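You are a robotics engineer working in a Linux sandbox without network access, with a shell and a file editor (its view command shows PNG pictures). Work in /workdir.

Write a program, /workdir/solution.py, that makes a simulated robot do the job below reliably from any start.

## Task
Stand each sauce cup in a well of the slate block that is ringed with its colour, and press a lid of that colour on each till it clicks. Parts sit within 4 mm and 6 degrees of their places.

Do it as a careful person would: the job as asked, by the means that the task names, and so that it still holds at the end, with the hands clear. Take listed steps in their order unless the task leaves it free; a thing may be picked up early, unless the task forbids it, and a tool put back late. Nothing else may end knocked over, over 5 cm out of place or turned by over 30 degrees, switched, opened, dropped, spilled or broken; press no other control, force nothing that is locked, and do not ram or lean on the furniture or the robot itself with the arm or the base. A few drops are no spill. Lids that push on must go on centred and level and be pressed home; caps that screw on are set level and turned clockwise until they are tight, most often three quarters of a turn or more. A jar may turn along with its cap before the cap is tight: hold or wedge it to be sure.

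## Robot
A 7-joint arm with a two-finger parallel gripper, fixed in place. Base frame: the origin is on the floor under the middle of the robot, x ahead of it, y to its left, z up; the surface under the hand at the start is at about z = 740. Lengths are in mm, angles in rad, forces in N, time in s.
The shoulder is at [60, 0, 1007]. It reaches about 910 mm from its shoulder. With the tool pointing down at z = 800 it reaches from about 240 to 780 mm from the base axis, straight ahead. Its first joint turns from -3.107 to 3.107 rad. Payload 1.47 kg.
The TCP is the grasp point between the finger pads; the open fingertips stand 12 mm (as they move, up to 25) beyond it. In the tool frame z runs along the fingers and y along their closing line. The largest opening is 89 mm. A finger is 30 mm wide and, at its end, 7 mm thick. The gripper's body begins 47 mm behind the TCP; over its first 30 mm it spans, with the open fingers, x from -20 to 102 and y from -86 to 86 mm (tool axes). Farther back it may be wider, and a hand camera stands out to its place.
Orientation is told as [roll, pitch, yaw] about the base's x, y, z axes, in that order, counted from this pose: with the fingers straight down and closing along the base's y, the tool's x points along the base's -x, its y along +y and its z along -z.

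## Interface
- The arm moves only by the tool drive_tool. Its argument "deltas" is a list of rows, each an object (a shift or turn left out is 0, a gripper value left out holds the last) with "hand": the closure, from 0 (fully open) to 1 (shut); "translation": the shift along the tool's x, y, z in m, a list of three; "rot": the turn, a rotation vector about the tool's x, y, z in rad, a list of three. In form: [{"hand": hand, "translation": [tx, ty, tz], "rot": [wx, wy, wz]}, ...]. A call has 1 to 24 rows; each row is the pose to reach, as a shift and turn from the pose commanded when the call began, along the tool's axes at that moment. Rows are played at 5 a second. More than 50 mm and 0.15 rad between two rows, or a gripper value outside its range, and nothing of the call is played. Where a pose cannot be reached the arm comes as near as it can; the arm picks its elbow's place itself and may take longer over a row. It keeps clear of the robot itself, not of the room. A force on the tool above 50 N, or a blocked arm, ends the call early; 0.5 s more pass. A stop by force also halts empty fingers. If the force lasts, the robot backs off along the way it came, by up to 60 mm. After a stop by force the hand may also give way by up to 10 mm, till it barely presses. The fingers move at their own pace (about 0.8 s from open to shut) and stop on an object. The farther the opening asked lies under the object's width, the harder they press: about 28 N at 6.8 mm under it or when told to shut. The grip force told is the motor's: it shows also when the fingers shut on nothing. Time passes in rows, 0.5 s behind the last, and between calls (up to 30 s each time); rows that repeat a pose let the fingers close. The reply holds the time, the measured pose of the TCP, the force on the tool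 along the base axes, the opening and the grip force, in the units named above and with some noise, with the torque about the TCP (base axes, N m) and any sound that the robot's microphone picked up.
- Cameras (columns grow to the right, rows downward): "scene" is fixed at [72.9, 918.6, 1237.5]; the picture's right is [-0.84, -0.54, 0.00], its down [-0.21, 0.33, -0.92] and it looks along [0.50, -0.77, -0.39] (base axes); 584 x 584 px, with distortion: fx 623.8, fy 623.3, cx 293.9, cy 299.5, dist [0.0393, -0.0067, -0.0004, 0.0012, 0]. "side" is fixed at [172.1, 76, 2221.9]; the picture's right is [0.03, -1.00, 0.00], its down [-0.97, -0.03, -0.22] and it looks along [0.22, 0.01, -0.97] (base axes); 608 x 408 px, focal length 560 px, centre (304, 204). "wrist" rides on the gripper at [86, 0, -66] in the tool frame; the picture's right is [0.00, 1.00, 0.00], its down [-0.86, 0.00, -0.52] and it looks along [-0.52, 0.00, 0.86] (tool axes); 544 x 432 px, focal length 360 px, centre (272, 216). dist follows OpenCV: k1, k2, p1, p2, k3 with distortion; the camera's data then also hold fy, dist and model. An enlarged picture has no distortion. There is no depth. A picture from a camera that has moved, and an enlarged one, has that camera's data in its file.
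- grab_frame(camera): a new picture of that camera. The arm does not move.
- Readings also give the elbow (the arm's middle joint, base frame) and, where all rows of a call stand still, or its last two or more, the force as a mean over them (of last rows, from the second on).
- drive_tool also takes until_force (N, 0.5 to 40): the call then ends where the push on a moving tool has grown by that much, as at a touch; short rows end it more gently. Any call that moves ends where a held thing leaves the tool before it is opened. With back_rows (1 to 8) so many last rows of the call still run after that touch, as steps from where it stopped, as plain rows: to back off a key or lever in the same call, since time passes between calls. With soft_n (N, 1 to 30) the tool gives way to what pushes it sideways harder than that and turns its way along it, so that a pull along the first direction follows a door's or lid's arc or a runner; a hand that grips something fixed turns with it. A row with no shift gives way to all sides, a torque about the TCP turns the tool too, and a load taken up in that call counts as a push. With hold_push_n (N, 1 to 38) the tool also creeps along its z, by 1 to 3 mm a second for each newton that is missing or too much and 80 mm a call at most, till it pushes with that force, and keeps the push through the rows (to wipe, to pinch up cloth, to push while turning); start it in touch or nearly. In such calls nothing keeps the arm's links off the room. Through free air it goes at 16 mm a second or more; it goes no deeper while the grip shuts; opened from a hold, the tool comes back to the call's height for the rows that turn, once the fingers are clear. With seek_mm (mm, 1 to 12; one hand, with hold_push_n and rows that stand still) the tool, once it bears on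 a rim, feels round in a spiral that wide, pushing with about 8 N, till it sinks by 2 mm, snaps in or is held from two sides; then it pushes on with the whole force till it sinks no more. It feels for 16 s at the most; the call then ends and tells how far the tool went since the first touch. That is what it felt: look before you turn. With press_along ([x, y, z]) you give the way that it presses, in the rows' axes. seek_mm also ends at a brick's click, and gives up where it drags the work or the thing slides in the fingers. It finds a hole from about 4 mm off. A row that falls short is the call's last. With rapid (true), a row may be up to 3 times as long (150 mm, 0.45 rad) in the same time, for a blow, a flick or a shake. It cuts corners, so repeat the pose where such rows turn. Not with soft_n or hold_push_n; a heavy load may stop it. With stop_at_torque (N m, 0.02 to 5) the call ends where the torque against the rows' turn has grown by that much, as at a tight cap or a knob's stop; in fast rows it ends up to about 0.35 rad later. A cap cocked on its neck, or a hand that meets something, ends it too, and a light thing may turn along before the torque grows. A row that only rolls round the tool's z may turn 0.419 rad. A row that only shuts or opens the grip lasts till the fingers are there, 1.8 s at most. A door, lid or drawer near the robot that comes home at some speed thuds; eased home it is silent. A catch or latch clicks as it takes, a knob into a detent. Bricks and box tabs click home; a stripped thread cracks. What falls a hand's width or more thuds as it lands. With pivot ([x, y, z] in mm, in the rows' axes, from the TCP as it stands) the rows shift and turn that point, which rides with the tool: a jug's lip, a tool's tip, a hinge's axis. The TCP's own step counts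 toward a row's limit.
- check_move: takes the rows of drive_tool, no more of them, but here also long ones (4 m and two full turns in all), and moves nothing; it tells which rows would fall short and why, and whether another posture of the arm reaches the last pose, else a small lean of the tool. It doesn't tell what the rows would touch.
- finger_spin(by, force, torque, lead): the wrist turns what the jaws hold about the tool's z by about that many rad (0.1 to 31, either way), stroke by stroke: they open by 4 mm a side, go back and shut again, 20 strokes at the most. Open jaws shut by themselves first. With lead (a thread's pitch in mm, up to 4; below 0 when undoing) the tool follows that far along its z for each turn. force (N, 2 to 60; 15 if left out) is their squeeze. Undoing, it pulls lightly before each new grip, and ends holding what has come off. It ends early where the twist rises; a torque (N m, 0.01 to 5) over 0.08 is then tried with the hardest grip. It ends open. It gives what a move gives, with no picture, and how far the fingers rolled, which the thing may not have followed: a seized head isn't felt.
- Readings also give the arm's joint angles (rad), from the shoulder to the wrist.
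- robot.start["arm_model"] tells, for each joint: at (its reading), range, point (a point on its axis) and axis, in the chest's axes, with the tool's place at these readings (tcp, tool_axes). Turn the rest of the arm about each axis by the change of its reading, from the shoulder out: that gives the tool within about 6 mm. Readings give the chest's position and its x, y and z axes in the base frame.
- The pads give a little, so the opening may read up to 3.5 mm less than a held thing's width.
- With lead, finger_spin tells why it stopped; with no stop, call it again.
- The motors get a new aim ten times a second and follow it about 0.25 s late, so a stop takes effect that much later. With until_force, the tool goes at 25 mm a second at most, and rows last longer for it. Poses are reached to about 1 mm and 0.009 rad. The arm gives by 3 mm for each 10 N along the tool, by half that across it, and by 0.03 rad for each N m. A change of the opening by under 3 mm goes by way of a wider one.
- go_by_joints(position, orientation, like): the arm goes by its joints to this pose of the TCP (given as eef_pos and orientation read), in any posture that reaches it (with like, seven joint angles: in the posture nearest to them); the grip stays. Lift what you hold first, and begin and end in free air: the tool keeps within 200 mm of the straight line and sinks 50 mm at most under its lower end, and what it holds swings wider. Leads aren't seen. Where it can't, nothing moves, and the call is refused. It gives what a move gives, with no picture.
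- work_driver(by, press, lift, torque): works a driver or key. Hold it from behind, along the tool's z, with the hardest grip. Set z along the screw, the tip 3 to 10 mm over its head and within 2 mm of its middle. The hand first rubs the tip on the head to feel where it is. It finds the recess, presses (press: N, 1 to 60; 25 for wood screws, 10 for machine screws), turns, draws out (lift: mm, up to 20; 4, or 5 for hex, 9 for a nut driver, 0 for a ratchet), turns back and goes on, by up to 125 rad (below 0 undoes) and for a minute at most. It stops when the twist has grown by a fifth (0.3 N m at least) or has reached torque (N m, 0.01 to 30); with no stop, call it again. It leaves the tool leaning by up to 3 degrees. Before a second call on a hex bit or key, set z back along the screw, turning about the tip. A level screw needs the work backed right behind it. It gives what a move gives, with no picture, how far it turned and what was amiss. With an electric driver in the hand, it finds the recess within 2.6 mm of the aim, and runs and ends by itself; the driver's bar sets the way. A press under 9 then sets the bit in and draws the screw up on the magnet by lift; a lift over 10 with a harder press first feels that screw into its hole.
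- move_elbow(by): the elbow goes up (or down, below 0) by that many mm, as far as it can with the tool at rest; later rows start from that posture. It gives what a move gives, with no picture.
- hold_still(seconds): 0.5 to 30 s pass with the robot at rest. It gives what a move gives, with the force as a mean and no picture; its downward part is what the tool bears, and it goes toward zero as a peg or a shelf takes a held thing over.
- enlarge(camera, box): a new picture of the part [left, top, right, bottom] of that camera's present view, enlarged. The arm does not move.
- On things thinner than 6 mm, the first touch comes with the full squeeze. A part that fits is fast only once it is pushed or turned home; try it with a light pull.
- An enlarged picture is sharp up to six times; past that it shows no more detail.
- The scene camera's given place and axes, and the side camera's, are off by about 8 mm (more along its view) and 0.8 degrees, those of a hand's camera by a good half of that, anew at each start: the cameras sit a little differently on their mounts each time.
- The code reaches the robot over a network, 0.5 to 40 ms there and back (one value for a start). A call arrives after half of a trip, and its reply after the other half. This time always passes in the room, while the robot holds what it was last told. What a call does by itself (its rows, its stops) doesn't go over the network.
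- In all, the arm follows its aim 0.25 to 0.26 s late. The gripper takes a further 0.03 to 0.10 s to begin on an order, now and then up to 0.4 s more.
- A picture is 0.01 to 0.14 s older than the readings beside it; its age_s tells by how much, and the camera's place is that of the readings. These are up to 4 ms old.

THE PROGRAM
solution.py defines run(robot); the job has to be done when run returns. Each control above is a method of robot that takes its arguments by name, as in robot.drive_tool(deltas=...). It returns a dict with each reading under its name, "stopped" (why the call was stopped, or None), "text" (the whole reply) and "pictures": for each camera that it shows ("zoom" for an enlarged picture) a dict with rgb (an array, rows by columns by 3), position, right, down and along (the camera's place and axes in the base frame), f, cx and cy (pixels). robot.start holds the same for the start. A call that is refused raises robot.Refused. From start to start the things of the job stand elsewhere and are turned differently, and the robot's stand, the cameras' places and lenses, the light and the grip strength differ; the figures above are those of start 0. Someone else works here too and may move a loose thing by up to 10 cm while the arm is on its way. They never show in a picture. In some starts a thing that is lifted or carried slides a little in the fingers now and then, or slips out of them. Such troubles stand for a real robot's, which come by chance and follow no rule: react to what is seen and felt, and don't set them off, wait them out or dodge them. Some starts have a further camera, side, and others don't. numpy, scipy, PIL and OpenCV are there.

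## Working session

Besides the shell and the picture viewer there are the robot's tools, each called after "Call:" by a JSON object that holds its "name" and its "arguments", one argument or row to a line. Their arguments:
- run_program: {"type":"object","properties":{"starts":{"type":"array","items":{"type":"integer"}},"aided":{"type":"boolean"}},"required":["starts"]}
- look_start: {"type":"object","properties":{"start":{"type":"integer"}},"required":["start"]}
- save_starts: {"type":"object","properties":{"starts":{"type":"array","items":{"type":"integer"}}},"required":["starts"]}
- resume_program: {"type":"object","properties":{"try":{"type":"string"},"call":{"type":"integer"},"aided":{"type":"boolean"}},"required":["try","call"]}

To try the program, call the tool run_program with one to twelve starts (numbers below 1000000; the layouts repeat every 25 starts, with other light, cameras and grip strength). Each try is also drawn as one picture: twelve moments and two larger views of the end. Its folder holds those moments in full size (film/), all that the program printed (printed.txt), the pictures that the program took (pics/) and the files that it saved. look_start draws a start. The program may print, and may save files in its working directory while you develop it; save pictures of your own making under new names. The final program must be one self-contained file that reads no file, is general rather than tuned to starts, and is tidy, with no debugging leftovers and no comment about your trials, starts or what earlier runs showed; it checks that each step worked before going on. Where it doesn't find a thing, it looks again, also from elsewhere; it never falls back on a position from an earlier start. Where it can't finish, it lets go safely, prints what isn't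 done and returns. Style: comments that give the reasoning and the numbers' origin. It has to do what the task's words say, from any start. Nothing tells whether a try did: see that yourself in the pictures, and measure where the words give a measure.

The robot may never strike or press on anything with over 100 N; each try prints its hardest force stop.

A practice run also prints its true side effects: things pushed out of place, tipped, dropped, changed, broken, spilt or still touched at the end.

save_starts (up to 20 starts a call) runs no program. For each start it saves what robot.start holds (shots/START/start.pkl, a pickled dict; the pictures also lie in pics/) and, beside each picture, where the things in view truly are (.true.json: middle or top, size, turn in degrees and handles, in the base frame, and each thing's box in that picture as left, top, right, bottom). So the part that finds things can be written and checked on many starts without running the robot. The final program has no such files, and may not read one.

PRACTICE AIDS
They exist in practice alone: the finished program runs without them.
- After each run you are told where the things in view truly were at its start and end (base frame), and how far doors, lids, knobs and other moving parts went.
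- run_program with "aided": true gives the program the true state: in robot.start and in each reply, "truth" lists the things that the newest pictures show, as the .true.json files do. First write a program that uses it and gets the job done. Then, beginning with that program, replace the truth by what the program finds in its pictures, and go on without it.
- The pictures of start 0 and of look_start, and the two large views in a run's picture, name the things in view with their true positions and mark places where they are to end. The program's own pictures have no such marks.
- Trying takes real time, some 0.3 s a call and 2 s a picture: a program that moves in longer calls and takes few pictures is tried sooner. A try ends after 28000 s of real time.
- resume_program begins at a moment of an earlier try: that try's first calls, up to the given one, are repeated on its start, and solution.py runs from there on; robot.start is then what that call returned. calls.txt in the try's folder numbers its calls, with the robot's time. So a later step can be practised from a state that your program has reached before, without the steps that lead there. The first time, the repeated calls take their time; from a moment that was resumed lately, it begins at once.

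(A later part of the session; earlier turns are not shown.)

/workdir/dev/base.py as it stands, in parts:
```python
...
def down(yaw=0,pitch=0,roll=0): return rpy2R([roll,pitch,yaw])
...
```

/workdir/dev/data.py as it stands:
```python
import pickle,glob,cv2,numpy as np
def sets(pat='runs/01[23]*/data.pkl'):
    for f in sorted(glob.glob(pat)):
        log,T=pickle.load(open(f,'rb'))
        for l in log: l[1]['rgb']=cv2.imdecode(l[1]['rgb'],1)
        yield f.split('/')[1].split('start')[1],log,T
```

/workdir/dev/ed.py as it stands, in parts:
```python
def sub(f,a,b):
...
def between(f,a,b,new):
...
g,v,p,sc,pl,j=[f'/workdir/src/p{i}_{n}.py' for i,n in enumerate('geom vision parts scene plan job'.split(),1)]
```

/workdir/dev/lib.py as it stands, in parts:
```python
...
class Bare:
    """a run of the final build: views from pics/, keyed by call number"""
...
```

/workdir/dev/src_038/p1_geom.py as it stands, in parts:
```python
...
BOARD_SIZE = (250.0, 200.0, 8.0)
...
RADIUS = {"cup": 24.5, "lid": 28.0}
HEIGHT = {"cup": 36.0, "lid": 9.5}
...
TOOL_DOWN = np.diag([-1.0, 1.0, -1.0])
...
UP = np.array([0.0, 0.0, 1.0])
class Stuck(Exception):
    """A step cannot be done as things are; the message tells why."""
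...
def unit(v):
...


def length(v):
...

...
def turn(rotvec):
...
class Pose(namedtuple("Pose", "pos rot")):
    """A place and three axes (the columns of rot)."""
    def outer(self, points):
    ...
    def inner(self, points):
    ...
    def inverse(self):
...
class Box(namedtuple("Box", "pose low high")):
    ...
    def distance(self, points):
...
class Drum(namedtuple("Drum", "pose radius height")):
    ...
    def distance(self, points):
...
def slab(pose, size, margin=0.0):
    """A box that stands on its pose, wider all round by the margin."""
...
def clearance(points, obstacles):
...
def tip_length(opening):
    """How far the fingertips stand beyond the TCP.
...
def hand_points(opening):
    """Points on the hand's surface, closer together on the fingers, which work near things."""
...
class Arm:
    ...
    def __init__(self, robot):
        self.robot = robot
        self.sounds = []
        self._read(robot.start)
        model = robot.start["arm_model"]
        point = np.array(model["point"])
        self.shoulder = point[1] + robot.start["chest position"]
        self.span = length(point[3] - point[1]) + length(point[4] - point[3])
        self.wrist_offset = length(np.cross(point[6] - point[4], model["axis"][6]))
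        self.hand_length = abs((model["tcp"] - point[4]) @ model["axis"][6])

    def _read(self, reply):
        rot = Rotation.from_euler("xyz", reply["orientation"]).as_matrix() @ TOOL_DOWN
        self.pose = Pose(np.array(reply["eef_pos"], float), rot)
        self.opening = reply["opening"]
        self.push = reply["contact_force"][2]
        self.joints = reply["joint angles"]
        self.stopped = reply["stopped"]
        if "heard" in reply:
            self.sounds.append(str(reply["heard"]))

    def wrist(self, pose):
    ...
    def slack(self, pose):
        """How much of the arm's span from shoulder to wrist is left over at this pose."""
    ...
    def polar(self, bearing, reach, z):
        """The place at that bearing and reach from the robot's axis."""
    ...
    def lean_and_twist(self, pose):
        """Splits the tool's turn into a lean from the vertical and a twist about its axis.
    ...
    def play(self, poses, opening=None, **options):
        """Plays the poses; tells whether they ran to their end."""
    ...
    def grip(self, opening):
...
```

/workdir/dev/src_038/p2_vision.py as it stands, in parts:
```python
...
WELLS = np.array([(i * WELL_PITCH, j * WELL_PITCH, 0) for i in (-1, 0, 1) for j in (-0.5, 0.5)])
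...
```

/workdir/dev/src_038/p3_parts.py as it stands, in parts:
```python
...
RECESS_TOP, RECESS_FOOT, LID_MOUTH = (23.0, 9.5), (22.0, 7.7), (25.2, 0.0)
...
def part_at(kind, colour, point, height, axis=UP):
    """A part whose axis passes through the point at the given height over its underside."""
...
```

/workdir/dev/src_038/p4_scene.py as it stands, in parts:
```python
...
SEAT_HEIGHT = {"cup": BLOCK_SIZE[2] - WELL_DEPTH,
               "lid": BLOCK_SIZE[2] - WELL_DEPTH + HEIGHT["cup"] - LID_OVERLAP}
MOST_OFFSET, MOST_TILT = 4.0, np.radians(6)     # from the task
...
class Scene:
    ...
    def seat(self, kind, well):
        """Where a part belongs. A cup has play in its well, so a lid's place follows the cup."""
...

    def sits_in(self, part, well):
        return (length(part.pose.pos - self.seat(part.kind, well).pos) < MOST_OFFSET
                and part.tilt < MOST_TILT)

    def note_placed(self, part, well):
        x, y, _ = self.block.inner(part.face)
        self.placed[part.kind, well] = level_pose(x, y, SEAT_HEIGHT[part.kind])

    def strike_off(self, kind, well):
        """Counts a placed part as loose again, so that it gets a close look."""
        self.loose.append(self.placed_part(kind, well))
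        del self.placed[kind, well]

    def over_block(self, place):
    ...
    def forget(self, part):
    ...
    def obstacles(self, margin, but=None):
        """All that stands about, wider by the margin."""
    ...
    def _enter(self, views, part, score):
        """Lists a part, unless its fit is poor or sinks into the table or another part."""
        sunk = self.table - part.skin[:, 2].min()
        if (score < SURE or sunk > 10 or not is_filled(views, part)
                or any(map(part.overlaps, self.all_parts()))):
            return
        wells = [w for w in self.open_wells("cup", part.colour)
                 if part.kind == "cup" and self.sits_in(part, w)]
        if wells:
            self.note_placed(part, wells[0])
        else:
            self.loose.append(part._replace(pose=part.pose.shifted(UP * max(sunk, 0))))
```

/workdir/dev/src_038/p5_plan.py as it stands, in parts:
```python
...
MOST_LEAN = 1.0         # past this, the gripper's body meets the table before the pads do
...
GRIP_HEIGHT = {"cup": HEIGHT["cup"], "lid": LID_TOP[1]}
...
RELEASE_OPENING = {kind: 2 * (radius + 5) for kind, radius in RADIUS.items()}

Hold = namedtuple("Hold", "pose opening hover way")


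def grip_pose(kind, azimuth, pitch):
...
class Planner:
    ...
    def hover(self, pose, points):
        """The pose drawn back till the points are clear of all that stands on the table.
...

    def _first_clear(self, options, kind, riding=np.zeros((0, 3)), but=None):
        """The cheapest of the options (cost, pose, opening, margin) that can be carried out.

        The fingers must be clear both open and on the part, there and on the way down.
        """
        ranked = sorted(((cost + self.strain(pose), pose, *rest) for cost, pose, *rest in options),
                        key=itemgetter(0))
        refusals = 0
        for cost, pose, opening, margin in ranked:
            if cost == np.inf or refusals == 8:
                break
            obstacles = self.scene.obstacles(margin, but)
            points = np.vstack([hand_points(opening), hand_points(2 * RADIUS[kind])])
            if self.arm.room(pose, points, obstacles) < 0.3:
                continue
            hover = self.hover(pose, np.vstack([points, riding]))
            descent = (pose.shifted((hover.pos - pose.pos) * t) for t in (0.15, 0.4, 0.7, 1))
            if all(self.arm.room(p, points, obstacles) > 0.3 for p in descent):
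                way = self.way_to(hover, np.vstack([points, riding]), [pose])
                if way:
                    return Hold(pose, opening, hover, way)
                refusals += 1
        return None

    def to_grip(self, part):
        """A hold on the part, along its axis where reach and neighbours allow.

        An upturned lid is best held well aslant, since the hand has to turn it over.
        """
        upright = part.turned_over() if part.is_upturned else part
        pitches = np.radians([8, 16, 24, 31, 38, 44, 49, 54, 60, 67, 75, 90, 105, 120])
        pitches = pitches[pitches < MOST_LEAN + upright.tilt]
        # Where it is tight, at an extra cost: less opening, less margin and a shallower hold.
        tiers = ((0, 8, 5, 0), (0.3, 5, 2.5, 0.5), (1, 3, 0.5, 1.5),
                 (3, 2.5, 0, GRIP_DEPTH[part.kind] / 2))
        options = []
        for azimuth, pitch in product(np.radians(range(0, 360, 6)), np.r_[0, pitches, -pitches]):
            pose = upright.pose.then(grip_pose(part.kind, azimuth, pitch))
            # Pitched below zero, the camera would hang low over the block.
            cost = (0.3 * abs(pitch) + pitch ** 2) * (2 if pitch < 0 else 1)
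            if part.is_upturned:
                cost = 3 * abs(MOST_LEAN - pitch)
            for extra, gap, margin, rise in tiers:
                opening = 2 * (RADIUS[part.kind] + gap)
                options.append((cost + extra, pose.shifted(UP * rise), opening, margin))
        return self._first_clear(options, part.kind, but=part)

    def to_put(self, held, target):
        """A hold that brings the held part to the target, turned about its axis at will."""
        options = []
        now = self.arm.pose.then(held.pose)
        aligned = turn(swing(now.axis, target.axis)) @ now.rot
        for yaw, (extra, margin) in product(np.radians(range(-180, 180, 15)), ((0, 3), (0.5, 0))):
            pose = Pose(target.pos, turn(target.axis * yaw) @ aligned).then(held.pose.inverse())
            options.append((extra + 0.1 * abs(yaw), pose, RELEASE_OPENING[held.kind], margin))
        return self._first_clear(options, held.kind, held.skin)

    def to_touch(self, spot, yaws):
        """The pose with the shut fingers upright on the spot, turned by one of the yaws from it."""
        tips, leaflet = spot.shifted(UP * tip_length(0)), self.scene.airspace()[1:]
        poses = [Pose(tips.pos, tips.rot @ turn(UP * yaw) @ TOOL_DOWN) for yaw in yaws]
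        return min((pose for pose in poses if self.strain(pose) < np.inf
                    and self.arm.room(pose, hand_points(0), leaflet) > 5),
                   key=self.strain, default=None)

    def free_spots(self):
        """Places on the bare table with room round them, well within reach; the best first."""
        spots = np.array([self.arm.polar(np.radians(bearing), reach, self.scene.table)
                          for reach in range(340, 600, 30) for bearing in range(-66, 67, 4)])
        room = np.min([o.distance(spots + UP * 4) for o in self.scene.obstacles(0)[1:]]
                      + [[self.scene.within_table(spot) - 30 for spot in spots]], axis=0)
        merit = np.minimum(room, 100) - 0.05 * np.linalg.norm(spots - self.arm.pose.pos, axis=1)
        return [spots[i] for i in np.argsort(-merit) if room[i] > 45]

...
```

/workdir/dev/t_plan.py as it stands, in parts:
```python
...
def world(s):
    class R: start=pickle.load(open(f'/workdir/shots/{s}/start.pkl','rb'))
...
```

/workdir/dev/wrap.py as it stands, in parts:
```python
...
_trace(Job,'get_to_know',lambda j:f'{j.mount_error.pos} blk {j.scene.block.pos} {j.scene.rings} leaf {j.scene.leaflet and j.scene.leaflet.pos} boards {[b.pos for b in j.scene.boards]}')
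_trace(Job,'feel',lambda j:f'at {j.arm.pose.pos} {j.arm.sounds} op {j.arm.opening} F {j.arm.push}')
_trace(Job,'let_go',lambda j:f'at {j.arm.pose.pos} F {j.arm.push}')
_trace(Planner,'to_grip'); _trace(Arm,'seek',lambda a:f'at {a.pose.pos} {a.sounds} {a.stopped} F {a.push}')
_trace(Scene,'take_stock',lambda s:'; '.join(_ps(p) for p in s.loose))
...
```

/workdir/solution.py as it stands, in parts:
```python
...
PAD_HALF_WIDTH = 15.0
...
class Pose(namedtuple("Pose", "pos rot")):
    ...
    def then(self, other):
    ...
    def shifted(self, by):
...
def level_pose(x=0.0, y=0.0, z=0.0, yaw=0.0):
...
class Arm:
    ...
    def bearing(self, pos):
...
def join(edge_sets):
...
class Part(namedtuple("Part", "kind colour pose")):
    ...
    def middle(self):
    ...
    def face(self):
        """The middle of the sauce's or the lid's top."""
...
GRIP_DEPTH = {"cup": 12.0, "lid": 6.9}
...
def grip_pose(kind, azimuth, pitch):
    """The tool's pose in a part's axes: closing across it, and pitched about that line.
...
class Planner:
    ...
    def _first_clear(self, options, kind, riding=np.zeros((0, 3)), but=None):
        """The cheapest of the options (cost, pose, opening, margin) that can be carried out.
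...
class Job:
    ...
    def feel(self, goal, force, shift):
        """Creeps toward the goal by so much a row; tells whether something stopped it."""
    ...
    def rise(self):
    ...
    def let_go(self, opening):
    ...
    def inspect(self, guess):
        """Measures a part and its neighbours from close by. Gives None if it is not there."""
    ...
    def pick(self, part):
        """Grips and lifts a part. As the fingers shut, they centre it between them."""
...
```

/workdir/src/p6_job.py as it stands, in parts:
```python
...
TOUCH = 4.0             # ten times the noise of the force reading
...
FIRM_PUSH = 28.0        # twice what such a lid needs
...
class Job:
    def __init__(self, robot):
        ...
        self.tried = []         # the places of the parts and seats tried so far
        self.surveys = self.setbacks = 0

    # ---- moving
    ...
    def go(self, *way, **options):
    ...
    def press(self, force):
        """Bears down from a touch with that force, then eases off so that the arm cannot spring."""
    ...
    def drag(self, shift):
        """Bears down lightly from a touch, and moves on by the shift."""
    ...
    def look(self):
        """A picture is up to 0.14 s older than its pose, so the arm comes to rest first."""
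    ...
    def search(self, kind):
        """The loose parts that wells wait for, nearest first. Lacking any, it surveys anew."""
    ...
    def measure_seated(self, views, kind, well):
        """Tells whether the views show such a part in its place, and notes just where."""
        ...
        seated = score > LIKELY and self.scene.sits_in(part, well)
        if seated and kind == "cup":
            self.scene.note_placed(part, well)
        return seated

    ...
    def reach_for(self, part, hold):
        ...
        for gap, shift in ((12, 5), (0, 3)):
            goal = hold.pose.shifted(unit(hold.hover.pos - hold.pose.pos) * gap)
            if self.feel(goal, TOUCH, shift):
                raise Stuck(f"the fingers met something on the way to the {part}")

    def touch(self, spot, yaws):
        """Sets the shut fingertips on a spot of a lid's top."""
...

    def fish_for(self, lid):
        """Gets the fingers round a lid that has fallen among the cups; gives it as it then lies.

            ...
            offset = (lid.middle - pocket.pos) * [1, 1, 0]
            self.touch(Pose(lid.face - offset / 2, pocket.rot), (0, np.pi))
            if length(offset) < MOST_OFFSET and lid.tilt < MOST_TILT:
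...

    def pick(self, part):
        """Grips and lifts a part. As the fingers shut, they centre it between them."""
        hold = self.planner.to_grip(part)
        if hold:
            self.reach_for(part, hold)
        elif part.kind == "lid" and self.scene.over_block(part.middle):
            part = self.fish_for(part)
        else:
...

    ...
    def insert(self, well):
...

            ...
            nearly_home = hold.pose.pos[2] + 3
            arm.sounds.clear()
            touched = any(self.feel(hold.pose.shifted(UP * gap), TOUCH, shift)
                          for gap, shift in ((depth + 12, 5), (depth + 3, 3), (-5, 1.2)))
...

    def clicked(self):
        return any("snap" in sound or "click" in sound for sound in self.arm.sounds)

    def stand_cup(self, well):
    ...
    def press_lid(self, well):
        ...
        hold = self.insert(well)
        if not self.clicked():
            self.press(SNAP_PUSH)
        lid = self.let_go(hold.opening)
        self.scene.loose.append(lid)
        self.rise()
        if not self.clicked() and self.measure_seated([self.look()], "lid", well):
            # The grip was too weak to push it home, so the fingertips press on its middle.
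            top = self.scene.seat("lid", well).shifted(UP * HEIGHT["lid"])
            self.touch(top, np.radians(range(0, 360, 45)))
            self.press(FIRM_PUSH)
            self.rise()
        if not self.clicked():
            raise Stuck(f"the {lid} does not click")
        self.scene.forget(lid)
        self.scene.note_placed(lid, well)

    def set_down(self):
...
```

```bash
cd /workdir/dev; cat > a.py <<'E'
from lib import *
import re
for f in sorted(glob.glob('/workdir/runs/*/log.txt')):
    L=[l for l in open(f).read().splitlines() if 'truth' not in l]; n=0
    for i,l in enumerate(L):
        n+=' to_grip ' in l
        m=re.search(r'!! \w+ the (?:fingers met something on the way to the )?(\w+ \w+)(?: is no longer where it was)?$',l)
        if m and ('no longer' in l or 'met' in l) and 'block' not in l:
            g=[x for x in L[:i] if ' to_grip ' in x][-1]; a=np.array(re.search(r'\[\w+ \w+ \[(.*?)\]',g)[1].split(),float)
            c=[]
            for x in L[i:]:
                if 'take_stock' in x:
                    old=[np.array(y.split(),float) for y in re.findall(m[1]+r' \[(.*?)\]',[z for z in L[:i] if 'take_stock' in z][-1])]
                    c=[np.array(y.split(),float) for y in re.findall(m[1]+r' \[(.*?)\]',x)]
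                    c=[q for q in c if all(length(q-o)>8 for o in old)]
                    if c: break
            if c and length(c[0]-a)<110:
                d=c[0]-a; R=lambda p:np.hypot(p[0]-60,p[1])
                print(f.split('/')[-2],n,m[1],a[:2].round(),d[:2].round(),round(length(d)),'R',round(R(a)),round(R(c[0])))
E
python3 a.py; grep -c "heard snap" ../runs/0{23,24,28,32,36,37}*/log.txt | cut -d: -f2 | sort | uniq -c; cat ../runs/*/log.txt | grep "   heard" | cut -d']' -f2 | sort | uniq -c; cat t_plan.py | head -40
```

```text
018_start12 3 red cup [421. 374.] [-55.  32.] 63 R 520 509
023_start204 6 cream cup [555. 527.] [71. -1.] 71 R 724 773
023_start207 12 cream lid [ 704. -282.] [-70. -31.] 77 R 703 654
023_start209 2 yellow cup [707. 211.] [-27.  29.] 40 R 681 665
024_start224 8 cream lid [ 427. -308.] [ 4. 92.] 93 R 479 429
025_start223 1 red cup [449.  72.] [31. 43.] 53 R 396 436
025_start226 6 cream cup [712. 345.] [-9. 50.] 51 R 737 754
025_start230 4 red cup [625. 394.] [-24.  61.] 66 R 689 707
025_start232 13 cream lid [ 737. -201.] [ 55. -18.] 58 R 706 764
026_start102 3 cream cup [561. 330.] [-23. -36.] 43 R 600 561
026_start105 12 yellow lid [ 495. -177.] [-24.  98.] 101 R 470 419
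027_start228 9 cream lid [425. -54.] [47. 66.] 81 R 369 412
027_start231 2 red cup [631. 206.] [-22.  59.] 63 R 607 610
027_start233 3 red cup [425. 309.] [-40. -60.] 72 R 479 410
027_start237 1 red cup [417. 147.] [-67. -12.] 68 R 386 320
028_start302 1 cream cup [458.  23.] [-58.  39.] 70 R 399 346
028_start309 4 cream cup [400. 253.] [  3. -64.] 64 R 423 391
028_start310 2 cream cup [403. 195.] [-49.  38.] 62 R 394 375
032_start313 2 red cup [573. 345.] [-19.  91.] 93 R 619 659
032_start314 8 red lid [ 622. -202.] [59.  2.] 59 R 597 652
032_start317 3 red cup [562. 207.] [ 50. -14.] 52 R 543 585
032_start320 1 cream cup [432. 107.] [-85. -34.] 91 R 387 296
032_start321 2 cream cup [503. 185.] [75. -1.] 75 R 480 550
032_start322 2 cream cup [678. 141.] [-46.  85.] 96 R 634 615
033_start256 18 red lid [ 641. -429.] [-95.  19.] 97 R 722 636
033_start274 8 yellow lid [ 426. -129.] [-56. -27.] 62 R 388 348
035_start255 22 yellow cup [565.  87.] [-68. -48.] 87 R 512 439
035_start255 23 yellow cup [561.  86.] [-64. -48.] 84 R 509 439
035_start255 24 yellow cup [562.  86.] [-65. -48.] 84 R 509 439
035_start274 3 cream cup [680. 173.] [-49.  21.] 54 R 643 602
      1 4
     49 6
    497     heard snap
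      3     heard thud
"""offline grip planning on all layouts"""
from lib import *
import json
def truth(s):
    th={}
    for n in (s,s+100):
      for f in glob.glob(f'/workdir/shots/{n}/pics/*.true.json'):
        for t in json.load(open(f))['things']:
            if not any(k[0]==t['name'] and np.linalg.norm(np.subtract(k[1],t['centre']))<15 for k in th): th[(t['name'],tuple(t['centre']))]=t
    T=list(th.values())
    for t in json.load(open('/workdir/dev/fixed.json')).get(str(s),[]):
        if all(u['name']!=t['name'] for u in T): T.append(t)
    if all('leaf' not in t['name'] for t in T):
        b=[t for t in T if 'block' in t['name']][0]['centre']; T.append(dict(name='leaflet',centre=[b[0]+255,b[1],873],yaw=-90,tilt=0))
    return T
COL={'tartar':'cream','hot':'red','mustard':'yellow'}
def world(s):
    class R: start=pickle.load(open(f'/workdir/shots/{s}/start.pkl','rb'))
    job=Job(R); job.arm.can_reach=lambda g:True; sc=job.scene; T=truth(s)
    for t in T:
        c=np.array(t['centre']); y=np.radians(t['yaw'])
        if 'block' in t['name']: sc.block=level_pose(*c[:2],740,y)
        elif 'board' in t['name']: sc.boards.append(level_pose(*c[:2],740,y+np.pi/2))
        elif 'leaflet' in t['name']: sc.leaflet=level_pose(*c[:2],740,y+np.pi/2).then(level_pose(-94.5))
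    for t in T:
        w=t['name'].split(); c=np.array(t['centre'],float)
        if w[-1] in('cup','lid'):
            ax=UP
            if t['tilt']>3 and sc.boards:
                b=min((slab(b,BOARD_SIZE) for b in sc.boards),key=lambda b:b.distance([c])[0]); q=np.array([*c[:2],500.])
                gr=unit([b.distance([q+e])[0]-b.distance([q-e])[0] for e in np.eye(3)[:2]]+[0]); a=np.radians(t['tilt']); ax=UP*np.cos(a)+gr*np.sin(a)
            sc.loose.append(part_at(w[-1],COL.get(w[0],w[0]),c,HEIGHT[w[-1]]/2,ax))
    sc.rings=['red']*6
    sc.tabletop=np.float32([[300,-700],[1000,-700],[1000,700],[300,700]])
    job.arm.pose=job.arm.compose([500,0,1000],np.zeros(3),0); job.arm.joints=[0]*6+[0]
    return job
def goto(job,p): job.arm.pose=p; job.arm.joints=[0]*6+[-job.arm.lean_and_twist(p)[1]]
if __name__=='__main__':
  for s in map(int,sys.argv[1:] or range(25)):
    job=world(s); arm=job.arm; out=[]
```

View /workdir/runs/038_start427/film.png

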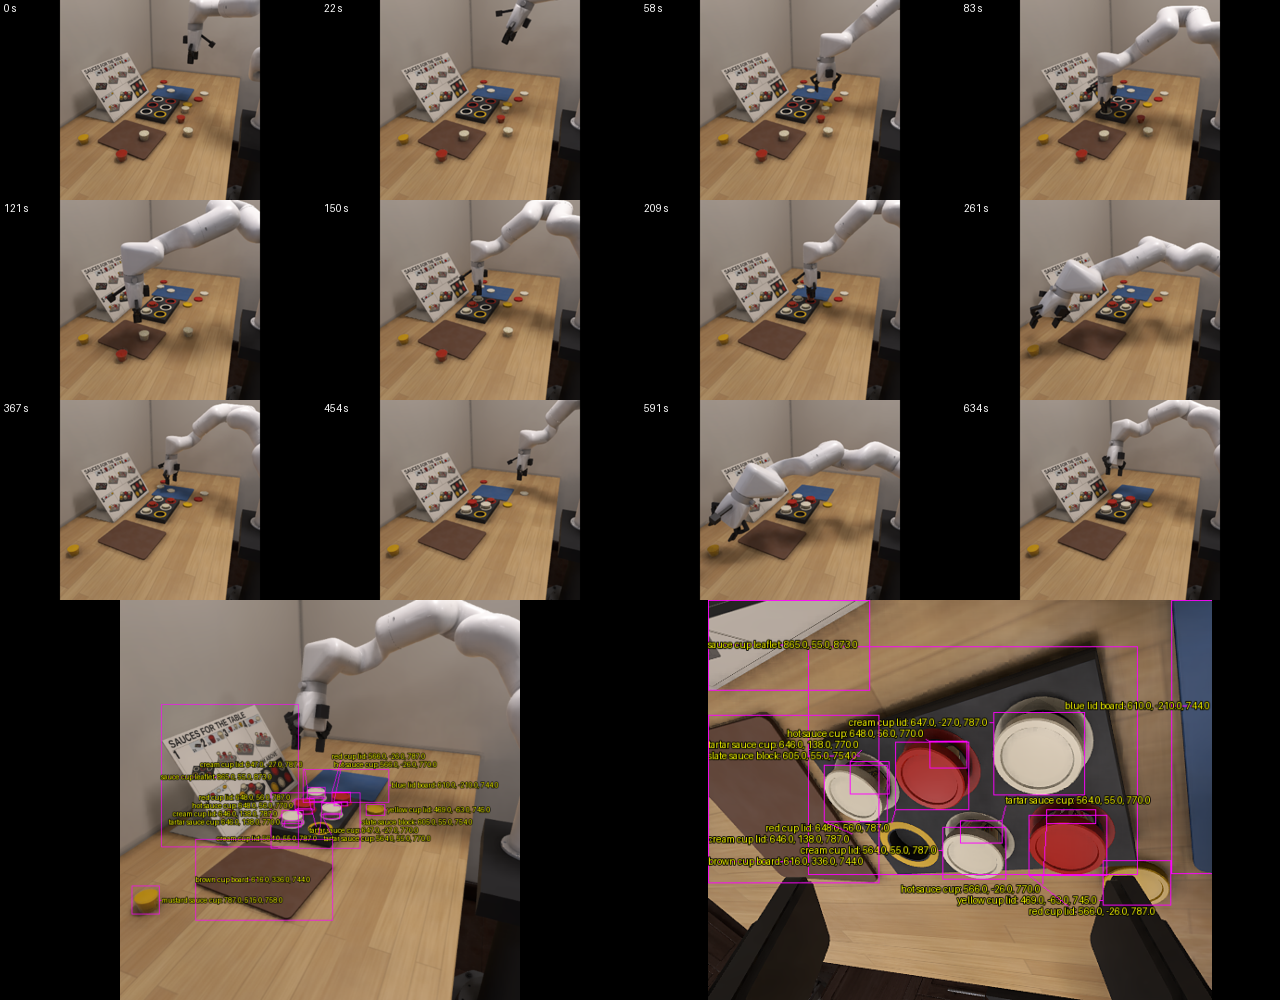

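```bash
cd /workdir/dev; cat > a.py <<'E'
from t_plan import *
job=world(2); arm=job.arm; sc=job.scene; sc.loose=[]
print(arm.span,arm.wrist_offset,arm.hand_length,arm.shoulder)
def maxr(f):
    lo,hi=800,960
    while hi-lo>.5:
        m=(lo+hi)/2
        if f(m): lo=m
        else: hi=m
    return round(lo)
b=.62
for kind in('cup','lid'):
    def f(r):
        p=part_at(kind,'red',arm.polar(b,r,740),0); sc.loose=[p]; return job.planner.to_grip(p)
    r=maxr(f); h=f(r-1); print(kind,r,np.degrees(length(arm.lean_and_twist(h.pose)[0])),arm.slack(h.pose),arm.slack(h.hover))
    tip=tip_length(2*RADIUS[kind])
    for pitch in (44,49,54,57,60,65):
        out=[]
        for x,back in((-7.6,10),(-12,3),(-7,3),(0,3),(7,3),(12,3),(15,0)):
            rot=turn(UP*(b+np.pi))@turn([0,np.radians(pitch),0])@TOOL_DOWN
            P=lambda r:Pose(arm.polar(b,r,740+GRIP_HEIGHT[kind])-rot@[x,0,tip-back],rot)
            r=maxr(lambda r:arm.slack(P(r))>3); out.append(f'{x},{back}:{r}/{P(r).outer(hand_points(2*RADIUS[kind]))[:,2].min()-740:.0f}')
        print(' ',pitch,*out)
E
python3 a.py; cat xbase.py; grep -h "check:" ../runs/0[23]*/log.txt | cut -c1-330 | shuf -n 4 --random-source=a.py
```

```text
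648.688358857647 76.05918747922567 246.79999999999998 [  60.     0.  1007.1]
cup 883 53.99999999999999 3.1034167095228895 10.607867312858048
  44 -7.6,10:868/24 -12,3:871/32 -7,3:875/28 0,3:879/23 7,3:883/19 12,3:886/15 15,0:891/15
  49 -7.6,10:877/24 -12,3:880/32 -7,3:883/28 0,3:887/23 7,3:890/17 12,3:893/14 15,0:897/13
  54 -7.6,10:882/24 -12,3:887/32 -7,3:889/28 0,3:892/22 7,3:894/16 12,3:896/12 15,0:900/12
  57 -7.6,10:884/24 -12,3:889/32 -7,3:891/28 0,3:893/22 7,3:895/16 12,3:897/12 15,0:901/11
  60 -7.6,10:884/25 -12,3:890/32 -7,3:892/28 0,3:893/22 7,3:895/15 12,3:897/11 15,0:900/10
  65 -7.6,10:883/25 -12,3:890/32 -7,3:891/27 0,3:892/21 7,3:892/15 12,3:893/10 15,0:897/9
lid 878 53.99999999999999 3.1414557837848633 16.176647777211542
  44 -7.6,10:863/-4 -12,3:866/4 -7,3:869/1 0,3:873/-4 7,3:878/-9 12,3:880/-13 15,0:885/-12
  49 -7.6,10:870/-4 -12,3:874/4 -7,3:877/0 0,3:880/-5 7,3:883/-10 12,3:886/-14 15,0:890/-14
  54 -7.6,10:874/-3 -12,3:879/4 -7,3:881/0 0,3:884/-5 7,3:887/-11 12,3:888/-15 15,0:892/-16
  57 -7.6,10:875/-3 -12,3:881/4 -7,3:882/0 0,3:885/-6 7,3:887/-12 12,3:888/-16 15,0:892/-17
  60 -7.6,10:875/-3 -12,3:882/4 -7,3:883/-0 0,3:884/-6 7,3:886/-12 12,3:887/-16 15,0:891/-18
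  65 -7.6,10:873/-3 -12,3:880/4 -7,3:881/-0 0,3:881/-6 7,3:882/-13 12,3:882/-17 15,0:886/-19
import numpy as np
from scipy.spatial.transform import Rotation as R
D=np.diag([-1.,1,-1])
class A:
    def __init__(s,r): s.r=r; s.d=r.start
    @property
    def pos(s): return np.array(s.d['eef_pos'],float)
    @property
    def rot(s): return R.from_euler('xyz',s.d['orientation']).as_matrix()@D
    def mv(s,to=None,dz=0,step=5,op=None,hold=0,tag='',**k):
        to=s.pos+[0,0,dz] if to is None else np.array(to,float)
        n=max(1,int(np.ceil(np.linalg.norm(to-s.pos)/step)))
        rows=[{'translation':((to-s.pos)*min(i+1,n)/n@s.rot/1000).tolist()} for i in range(n+hold)]
        if op is not None:
            for r in rows: r['hand']=1-op/89
        s.d=s.r.drive_tool(deltas=rows,**k); s.show(tag)
    def rest(s,t=.5,tag='rest'): s.d=s.r.hold_still(seconds=t); s.show(tag)
    def show(s,tag):
        d=s.d
        if tag: print(tag,d['eef_pos'],'F',d['contact_force'],'op',d['opening'],d.get('heard',''),(d['stopped'] or '')[:40])
[1195]    check: would fall short: row 3, 4, 5, 6 (row 3: joint 1 at its end (1 is at the shoulder); short by 8.0 mm and 0.07 rad; another posture of the arm reaches the last pose)
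[250]    check: would fall short: row 12, 13, 14, 15, 16 (row 12: joint 1 at its end (1 is at the shoulder); short by 31.0 mm and 0.0 rad; another posture of the arm reaches the last pose)
[551]    check: would fall short: row 4, 5, 6, 7, 8 (row 4: joint 1 at its end (1 is at the shoulder); short by 14.0 mm and 0.122 rad; another posture of the arm reaches the last pose)
[917]    check: would fall short: row 14, 15, 16, 17, 18 (row 14: joint 1 at its end (1 is at the shoulder); short by 36.0 mm and 0.0 rad; another posture of the arm reaches the last pose)
```

```bash
cd /workdir/dev; cat > t_moved.py <<'E'
"""how often a part that has been moved by 40..100 mm cannot be gripped"""
from t_plan import *
rng=np.random.default_rng(0); N=int(sys.argv[1]); bad=[]; tot=0
for s in range(int(sys.argv[2]),25,2):
    job=world(s); sc=job.scene; parts=list(sc.loose)
    for p in parts:
        others=[q for q in parts if q is not p]; n=0
        for _ in range(200):
            a=rng.uniform(0,7); c=p.middle+rng.uniform(40,100)*np.array([np.cos(a),np.sin(a),0]); sc.loose=others
            db=min([slab(b,BOARD_SIZE).distance([[*c[:2],500]])[0] for b in sc.boards]+[99])
            if abs(db)<RADIUS[p.kind]: continue
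            q=part_at(p.kind,p.colour,np.r_[c[:2],740+8*(db<0)],0)
            ob=sc.obstacles(0); ob=ob[1:5]+ob[5+len(sc.boards):]
            if clearance(np.vstack([q.skin,q.middle]),ob)<8 or any(length((o.middle-q.middle)[:2])<62 for o in others): continue
            sc.loose=others+[q]; tot+=1; n+=1; R=np.hypot(c[0]-60,c[1])
            if R>700 and (R>935 or not (job.planner.to_grip(q) or hasattr(job.planner,'to_draw') and job.planner.to_draw(q))): bad.append(f'{s}{q.kind[0]}{R:.0f}/{clearance(q.skin,ob[1:4]):.0f}')
            if n==N: break
print(len(bad),tot,*bad)
E
(timeout 560 python3 t_moved.py 8 0 > /tmp/m0 & timeout 560 python3 t_moved.py 8 1 > /tmp/m1; wait); cat /tmp/m0 /tmp/m1
```

```text
41 1240 0c796/20 0c891/200 0c885/214 2c897/244 2c907/195 2c921/163 2c911/111 2c885/199 6l923/10 6l901/24 6l936/77 6l939/30 8c911/186 8c903/166 8c895/95 8c911/78 8c947/158 8l890/40 8l910/38 10c922/199 10c908/234 10l897/181 10l894/179 12c900/231 14c793/18 14c905/249 14l890/90 14l858/13 14l882/140 14l867/37 14l883/68 18c839/20 18l930/132 18l897/42 18l892/94 20l878/42 20l848/31 22l874/49 22l889/106 22l887/136 22l885/44
20 1140 3l883/32 3l935/120 9l875/40 9l845/13 11c859/19 11c917/62 11c893/99 15c754/22 15l835/57 15l856/74 15l803/20 17l884/270 19l898/30 19l843/14 19l887/53 19l889/31 19l892/57 21l891/194 23c912/87 23c900/30
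```

```bash
cd /workdir/dev; cut -c1-200 armmodel.py; cat ed.py; awk '$2>250 && $2<330' ../runs/038_start427/calls.txt | awk '{printf "%s:%s:%s ", $1,int($2),substr($4,1,2)}'
```

```text
_AM={'at': [-0.71035, -0.20246, 0.10751, 1.97013, 0.02199, 1.3727, 2.5323], 'range': [[-3.05433, 3.05433], [-2.02458, 2.05949], [-3.05433, 3.05433], [-0.05236, 3.15905], [-3.05433, 3.05433], [-1.65806
def sub(f,a,b):
    s=open(f).read(); assert s.count(a)==1,(f,a,s.count(a)); open(f,'w').write(s.replace(a,b))
def between(f,a,b,new):
    s=open(f).read(); assert s.count(a)==1,(f,a,s.count(a)); i=s.index(a); k=s.index(b,i+1); open(f,'w').write(s[:i]+new+s[k:])
g,v,p,sc,pl,j=[f'/workdir/src/p{i}_{n}.py' for i,n in enumerate('geom vision parts scene plan job'.split(),1)]
229:253:ch 230:256:dr 231:258:go 232:258:ch 233:261:dr 234:262:ho 235:262:gr 236:262:ch 237:266:dr 238:267:ho 239:267:gr 240:267:ch 241:270:dr 242:271:go 243:271:ch 244:274:dr 245:275:ho 246:275:gr 247:275:ch 248:279:dr 249:280:ho 250:280:gr 251:281:ch 252:284:dr 253:285:go 254:285:ch 255:289:dr 256:290:ho 257:290:gr 258:290:ch 259:293:dr 260:294:ho 261:294:gr 262:295:ch 263:298:dr 264:300:go 265:300:ch 266:303:dr 267:304:ho 268:304:gr 269:304:ch 270:306:dr 271:307:ho 272:307:gr 273:308:ch 274:311:dr 275:312:go 276:312:ch 277:315:dr 278:316:ho 279:316:gr 280:316:ch 281:320:dr 282:321:ho 283:321:gr 284:321:ch 285:324:dr 286:325:go 287:326:ch 288:329:dr 
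```

```bash
cd /workdir/dev; cat > e.py <<'E'
from ed import *
between(pl,'def grip_pose(','class Planner','''def grip_pose(kind, azimuth, pitch, stretch=0.0):
    """The tool's pose in a part's axes: closing across it, and pitched about that line.

    A pitched pad hangs down by one corner, so the hold moves toward that corner. A stretch
    from 0 to 1 moves it on to the other corner, which reaches farther.
    """
    depth, sin = GRIP_DEPTH[kind], max(abs(np.sin(pitch)), 1e-6)
    from_side = min(PAD_HALF_WIDTH, depth / 2 / sin)
    from_tip = min(depth, (depth - from_side * sin) / max(np.cos(pitch), 1e-6))
    rot = turn(UP * azimuth) @ turn([0, pitch, 0]) @ TOOL_DOWN
    far_corner = np.array([np.sign(pitch) * PAD_HALF_WIDTH, 0, tip_length(2 * RADIUS[kind])])
    inward = np.array([np.sign(pitch) * (from_side - 2 * PAD_HALF_WIDTH), 0, -from_tip])
    return Pose(UP * GRIP_HEIGHT[kind] - rot @ (far_corner + (1 - stretch) * inward), rot)


''')
E
python3 e.py; cat > mkx.py <<'E'
"""mkx.py RUN body.py: solution.py = src + a Job set up from that run's pictures + body"""
from lib import *
r=Bare(sys.argv[1]); sc=r.scene
P=lambda p:f'Pose(np.array({p.pos.tolist()}),np.array({p.rot.tolist()}))'
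s=''.join(open(f).read() for f in sorted(glob.glob('/workdir/src/p[1-9]*.py')))+open('armmodel.py').read()+f'''
def setup(robot):
    robot.start.setdefault('arm_model',_AM)
    job=Job(robot); sc=job.scene; job.wood=np.array({r.wood.tolist()}); job.mount_error={P(r.e)}
    sc.block={P(sc.block)}; sc.table=sc.block.pos[2]; sc.rings={sc.rings}; sc.leaflet={P(sc.leaflet)}
    sc.boards=[{','.join(map(P,sc.boards))}]; sc.tabletop=np.float32({sc.tabletop.tolist()}); return job
'''+open(sys.argv[2]).read()+open('wrap.py').read()
open('/workdir/solution.py','w').write(s); compile(s,'s','exec'); print('built experiment')
E
cat > x1.py <<'E'
def run(robot):
    job=setup(robot); sc,arm=job.scene,job.arm
    cup=part_at('cup','yellow',np.array([787,515,740.]),0); sc.loose=[cup]
    for st in (.6,.8,1,1.12,1.25,1.4):
        cup=job.inspect(cup)
        pose=level_pose(*cup.face[:2],sc.table).then(grip_pose('cup',arm.bearing(cup.face)+np.pi,np.radians(56),st))
        hold=job.planner._first_clear([(0,pose,65,2)],'cup',but=cup)
        print('stretch',st,cup.middle,round(np.hypot(cup.middle[0]-60,cup.middle[1])),'slack',round(arm.slack(pose),1),bool(hold))
        if not hold: continue
        job.planner.to_grip=lambda p:hold
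        try:
            job.pick(cup); r=robot.grab_frame(camera='wrist')
            print('  op',arm.opening,[(t['centre'],t['tilt']) for t in r['truth'] if 'mustard' in t['name']])
            job.feel(pose.shifted(UP*6),4,4); job.feel(pose.shifted(-UP*2),4,1.2); cup=job.let_go(65); sc.loose=[cup]; job.rise()
        except Stuck as e: print('  ',e); job.rise(); sc.loose=[cup]
E
python3 mkx.py 038_start427 x1.py
```

```text
built experiment
```

Call:
{"name": "resume_program", "arguments": {
  "try": "038_start427",
  "call": 231,
  "aided": true
}}

```text
start 427: the program ran to its end; ended at 438 s after 144 calls; force stops 0; side effects: none; picture: runs/039_start427/film.png
truly, at the start (base frame, mm): slate sauce block middle [605.0, 55.0, 754.0], turned -90.0 degrees; tartar sauce cup middle [561.0, 330.0, 766.0], turned 58.0 degrees; hot sauce cup middle [453.0, 126.0, 758.0], turned -72.0 degrees; tartar sauce cup middle [458.0, 23.0, 758.0], turned 83.0 degrees; mustard sauce cup middle [800.0, 444.0, 758.0], turned 124.0 degrees; tartar sauce cup middle [389.0, 221.0, 758.0], turned -176.0 degrees; hot sauce cup middle [588.0, 469.0, 758.0], turned -155.0 degrees; cream cup lid middle [407.0, -264.0, 745.0], turned 42.0 degrees; red cup lid middle [425.0, -162.0, 745.0], turned 83.0 degrees; cream cup lid middle [723.0, -251.0, 753.0], turned 83.0 degrees; yellow cup lid middle [469.0, -63.0, 745.0], turned 93.0 degrees; cream cup lid middle [628.0, -209.0, 753.0], turned -68.0 degrees; red cup lid middle [747.0, -374.0, 745.0], turned 158.0 degrees; blue lid board middle [610.0, -210.0, 744.0], turned -90.0 degrees
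truly, at the end (base frame, mm): slate sauce block middle [605.0, 55.0, 754.0], turned -90.0 degrees; tartar sauce cup middle [647.0, -27.0, 770.0], turned 58.0 degrees; hot sauce cup middle [647.0, 56.0, 770.0], turned -72.0 degrees; tartar sauce cup middle [646.0, 138.0, 770.0], turned 83.0 degrees; mustard sauce cup middle [791.0, 522.0, 758.0], turned 124.0 degrees; tartar sauce cup middle [564.0, 56.0, 770.0], turned -177.0 degrees; hot sauce cup middle [564.0, -26.0, 770.0], turned -154.0 degrees; cream cup lid middle [407.0, -264.0, 745.0], turned 42.0 degrees; red cup lid middle [425.0, -162.0, 745.0], turned 83.0 degrees; cream cup lid middle [723.0, -251.0, 753.0], turned 83.0 degrees; yellow cup lid middle [469.0, -63.0, 745.0], turned 93.0 degrees; cream cup lid middle [628.0, -209.0, 753.0], turned -68.0 degrees; red cup lid middle [747.0, -374.0, 745.0], turned 158.0 degrees; brown cup board middle [616.0, 336.0, 744.0], turned -95.0 degrees
stretch 0.6 [786.5 515.4 758. ] 891 slack 5.9 True
  op 48.5 [([787.0, 515.0, 825.0], 0)]
stretch 0.8 [788.4 517.8 757.6] 894 slack 6.8 True
  op 48.6 [([790.0, 517.0, 828.0], 0)]
stretch 1 [790.1 519.3 758.1] 896 slack 8.0 True
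  op 48.2 [([791.0, 519.0, 826.0], 0)]
stretch 1.12 [790.9 520.  757.8] 897 slack 9.1 True
  op 46.9 [([790.0, 520.0, 827.0], 0)]
stretch 1.25 [790.4 520.6 758.1] 897 slack 11.5 True
  op 45.5 [([788.0, 521.0, 825.0], 0)]
stretch 1.4 [789.7 522.6 757.7] 898 slack 13.7 True
  op 42.7 [([789.0, 524.0, 827.0], 0)]
calls 144 pics 24 t 437.7 cpu 10 elbow 974.4
```

```bash
cd /workdir/dev; cat > e.py <<'E'
from ed import *
# ---- clicks
sub(g,"        self.sounds = []\n","        self.clicks = 0\n")
sub(g,'''        if "heard" in reply:
            self.sounds.append(str(reply["heard"]))
''','''        self.clicks += any(sound in str(reply.get("heard")) for sound in ("snap", "click"))
''')
sub(j,"        self.surveys = self.setbacks = 0\n","        self.old_clicks = 0     # those heard before the held part came down\n        self.surveys = self.setbacks = 0\n")
sub(j,"            arm.sounds.clear()\n","            self.old_clicks = arm.clicks\n")
sub(j,'''        return any("snap" in sound or "click" in sound for sound in self.arm.sounds)
''','''        return self.arm.clicks > self.old_clicks
''')
between(j,'''        if not self.clicked() and self.measure_seated([self.look()], "lid", well):''','        self.scene.forget(lid)\n','''        if not self.clicked():
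            if not self.measure_seated([self.look()], "lid", well):
                raise Stuck(f"the {lid} does not sit on its cup")
            # The grip may be too weak to push it home, so the fingertips press on its middle.
            self.touch(lid, self.scene.seat("lid", well).shifted(UP * HEIGHT["lid"]), ALL_ROUND)
            self.press(FIRM_PUSH)
            self.rise()
            # A lid clicks only once, so an earlier click that no other lid accounts for will do.
            if self.arm.clicks <= sum(kind == "lid" for kind, _ in self.scene.placed):
                raise Stuck(f"the {lid} does not click")
''')
# ---- seat check
between(sc,"    def sits_in(","    def note_placed",'''    def sits_in(self, part, well):
        """Counts from the well's middle, since a cup may slide right across its play."""
        home = self.block.outer(WELLS[well] + UP * SEAT_HEIGHT[part.kind])
        return length(part.pose.pos - home) < MOST_OFFSET and part.tilt < MOST_TILT

    def locate_cup(self, part, well):
        """Notes where the cup stands in its well, as shown by itself or by its lid."""
        x, y, _ = self.block.inner(part.face)
        self.placed["cup", well] = level_pose(x, y, SEAT_HEIGHT["cup"])

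''')
between(sc,"    def note_placed(","    def strike_off",'''    def note_lidded(self, well):
        self.placed["lid", well] = self.block.inverse().then(self.seat("lid", well))

''')
sub(sc,"self.note_placed(part, wells[0])","self.locate_cup(part, wells[0])")
sub(j,'''        if seated and kind == "cup":
            self.scene.note_placed(part, well)
''','''        if seated:
            self.scene.locate_cup(part, well)
''')
sub(j,"        self.scene.note_placed(lid, well)\n","        self.scene.note_lidded(well)\n")
# ---- planner
sub(pl,'''
Hold = namedtuple''','''ALL_ROUND = np.radians(range(0, 360, 6))

Hold = namedtuple''')
sub(pl,'''    def _first_clear(self, options, kind, riding=np.zeros((0, 3)), but=None):''','''    def _first_clear(self, options, width, riding=np.zeros((0, 3)), but=None):''')
sub(pl,"The fingers must be clear both open and on the part, there and on the way down.","The fingers must be clear both open and closed to the width, there and on the way down.")
sub(pl,"hand_points(2 * RADIUS[kind])])","hand_points(width)])")
sub(pl,"        for azimuth, pitch in product(np.radians(range(0, 360, 6)), np.r_[0, pitches, -pitches]):","        for azimuth, pitch in product(ALL_ROUND, np.r_[0, pitches, -pitches]):")
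sub(pl,'''        return self._first_clear(options, part.kind, but=part)
''','''            # The pads' far corners reach 17 mm farther, and still lift a cup from 9 mm before
            # its middle. At a lid, the table is in the way of that.
            if part.kind == "cup" and 0.75 < pitch < MOST_LEAN:
                for stretch in (0.3, 0.6, 0.9, 1.1, 1.25, 1.4):
                    pose = part.pose.then(grip_pose("cup", azimuth, pitch, stretch))
                    options.append((cost + 1 + 4 * stretch, pose, RELEASE_OPENING["cup"], 0.5))
        return self._first_clear(options, 2 * RADIUS[part.kind], but=part)
''')
sub(pl,"self._first_clear(options, held.kind, held.skin)","self._first_clear(options, 2 * RADIUS[held.kind], held.skin)")
between(pl,"    def to_touch(","    def free_spots",'''    def to_touch(self, lid, spot, yaws):
        """A hold with the shut fingertips on a spot of the lid, turned by one of the yaws from it.

        They stand upright if they can. Pitched, they touch with their lower corners.
        """
        options = []
        for yaw, pitch in product(yaws, np.radians([0, 20, 35, 45, 51, 56])):
            rot = spot.rot @ turn(UP * yaw) @ turn([0, pitch, 0]) @ TOOL_DOWN
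            pose = Pose(spot.pos - rot @ [-np.sign(pitch) * PAD_HALF_WIDTH, 0, tip_length(0)], rot)
            options += [(3 * pitch + extra, pose, 0, margin) for extra, margin in ((0, 4), (1, 0))]
        return self._first_clear(options, 0, but=lid)

    def to_slide(self, lid):
        """The longest and straightest shift toward the robot on which the lid meets nothing."""
        inward = unit((self.arm.shoulder - lid.middle) * [1, 1, 0])
        obstacles = self.scene.obstacles(0, but=lid)
        raised = lid.skin + UP * BOARD_SIZE[2] / 2      # off what it lies on, yet below an edge
        for distance, aside in product((60, 40, 20), (0, 0.5, -0.5, 1, -1)):
            shift = turn(UP * aside) @ inward * distance
            if all(clearance(raised + shift * share, obstacles) > 0 for share in (0.3, 0.6, 1)):
                return shift
        return None

''')
between(j,"    def touch(","    def fish_for",'''    def touch(self, lid, spot, yaws):
        """Sets the shut fingertips on a spot of the lid's top."""
        arm = self.arm
        # The fingers grow longer as they shut, so the hand first draws back by as much.
        self.go(arm.pose.shifted(arm.pose.axis * (tip_length(arm.opening) - tip_length(0))))
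        arm.grip(0)
        hold = self.planner.to_touch(lid, spot, yaws)
        if hold is None:
            raise Stuck(f"the fingertips cannot get at the {lid}")
        self.go(*hold.way)
        if not any(self.feel(goal, TOUCH, shift) for goal, shift in (
                (hold.short_by(22), 5), (hold.short_by(10), 4), (hold.pose.shifted(-UP * 10), 1))):
            raise Stuck(f"the fingertips do not meet the {lid}")

    def draw_in(self, lid):
        """Slides in a lid that is too far out or too near the leaflet; gives it as it then lies."""
        shift = self.planner.to_slide(lid)
        if shift is None:
            raise Stuck(f"the {lid} is hemmed in")
        # Just within its recess, whose wall takes over if the fingertips slip.
        spot = lid.face + unit(shift) * (RECESS_FOOT[0] - 3)
        self.touch(lid, level_pose(*spot), ALL_ROUND)
        self.drag(shift)
        self.rise()
        self.scene.forget(lid)
        drawn = self.inspect(lid._replace(pose=lid.pose.shifted(shift)))
        if drawn is None:
            raise Stuck(f"the {lid} has not followed the fingertips")
        return drawn

''')
sub(j,"            self.touch(Pose(lid.face - offset / 2, pocket.rot), (0, np.pi))","            self.touch(lid, Pose(lid.face - offset / 2, pocket.rot), (0, np.pi))")
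sub(j,'''            goal = hold.pose.shifted(unit(hold.hover.pos - hold.pose.pos) * gap)
            if self.feel(goal, TOUCH, shift):
''','''            if self.feel(hold.short_by(gap), TOUCH, shift):
''')
sub(j,'''        hold = self.planner.to_grip(part)
        if hold:
            self.reach_for(part, hold)
        elif part.kind == "lid" and self.scene.over_block(part.middle):
''','''        hold, on_block = self.planner.to_grip(part), self.scene.over_block(part.middle)
        if part.kind == "lid" and not (hold or on_block):
            part = self.draw_in(part)
            hold = self.planner.to_grip(part)
        if hold:
            self.reach_for(part, hold)
        elif part.kind == "lid" and on_block:
''')
sub(pl,'''
Hold = namedtuple("Hold", "pose opening hover way")
''','''

class Hold(namedtuple("Hold", "pose opening hover way")):
    """The tool's pose at a part, the fingers' opening, the pose to come from, and the way there."""

    def short_by(self, gap):
        return self.pose.shifted(unit(self.hover.pos - self.pose.pos) * gap)
''')
E
python3 e.py; sed -i 's/{j.arm.sounds}/c{j.arm.clicks}/; s/{a.sounds}/c{a.clicks}/; s/'"'touch','fish_for'"'/'"'touch','draw_in','fish_for'"'/; s/_trace(Planner,.to_grip.);/_trace(Planner,"to_grip"); _trace(Planner,"to_touch"); _trace(Planner,"to_slide");/' wrap.py
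python3 - <<'E'
s=open('/workdir/dev/t_moved.py').read()
s=s.replace("hasattr(job.planner,'to_draw') and job.planner.to_draw(q)","draw(job,q)").replace("rng=np","""def draw(job,q):
    if q.kind!='lid': return False
    sh=job.planner.to_slide(q)
    return sh is not None and job.planner.to_touch(q,level_pose(*(q.face+unit(sh)*19)),ALL_ROUND)
rng=np""")
open('/workdir/dev/t_moved.py','w').write(s)
E
(timeout 560 python3 t_moved.py 8 0 > /tmp/m0 & timeout 560 python3 t_moved.py 8 1 > /tmp/m1; wait); cat /tmp/m0 /tmp/m1
```

```text
13 1240 2c921/163 2c911/111 6l923/10 6l901/24 6l936/77 6l939/30 8c911/186 8c911/78 8c947/158 8l910/38 10c922/199 10c908/234 18l930/132
8 1140 3l935/120 11c859/19 11c917/62 15l835/57 15l856/74 19l898/30 23c912/87 23c900/30
```

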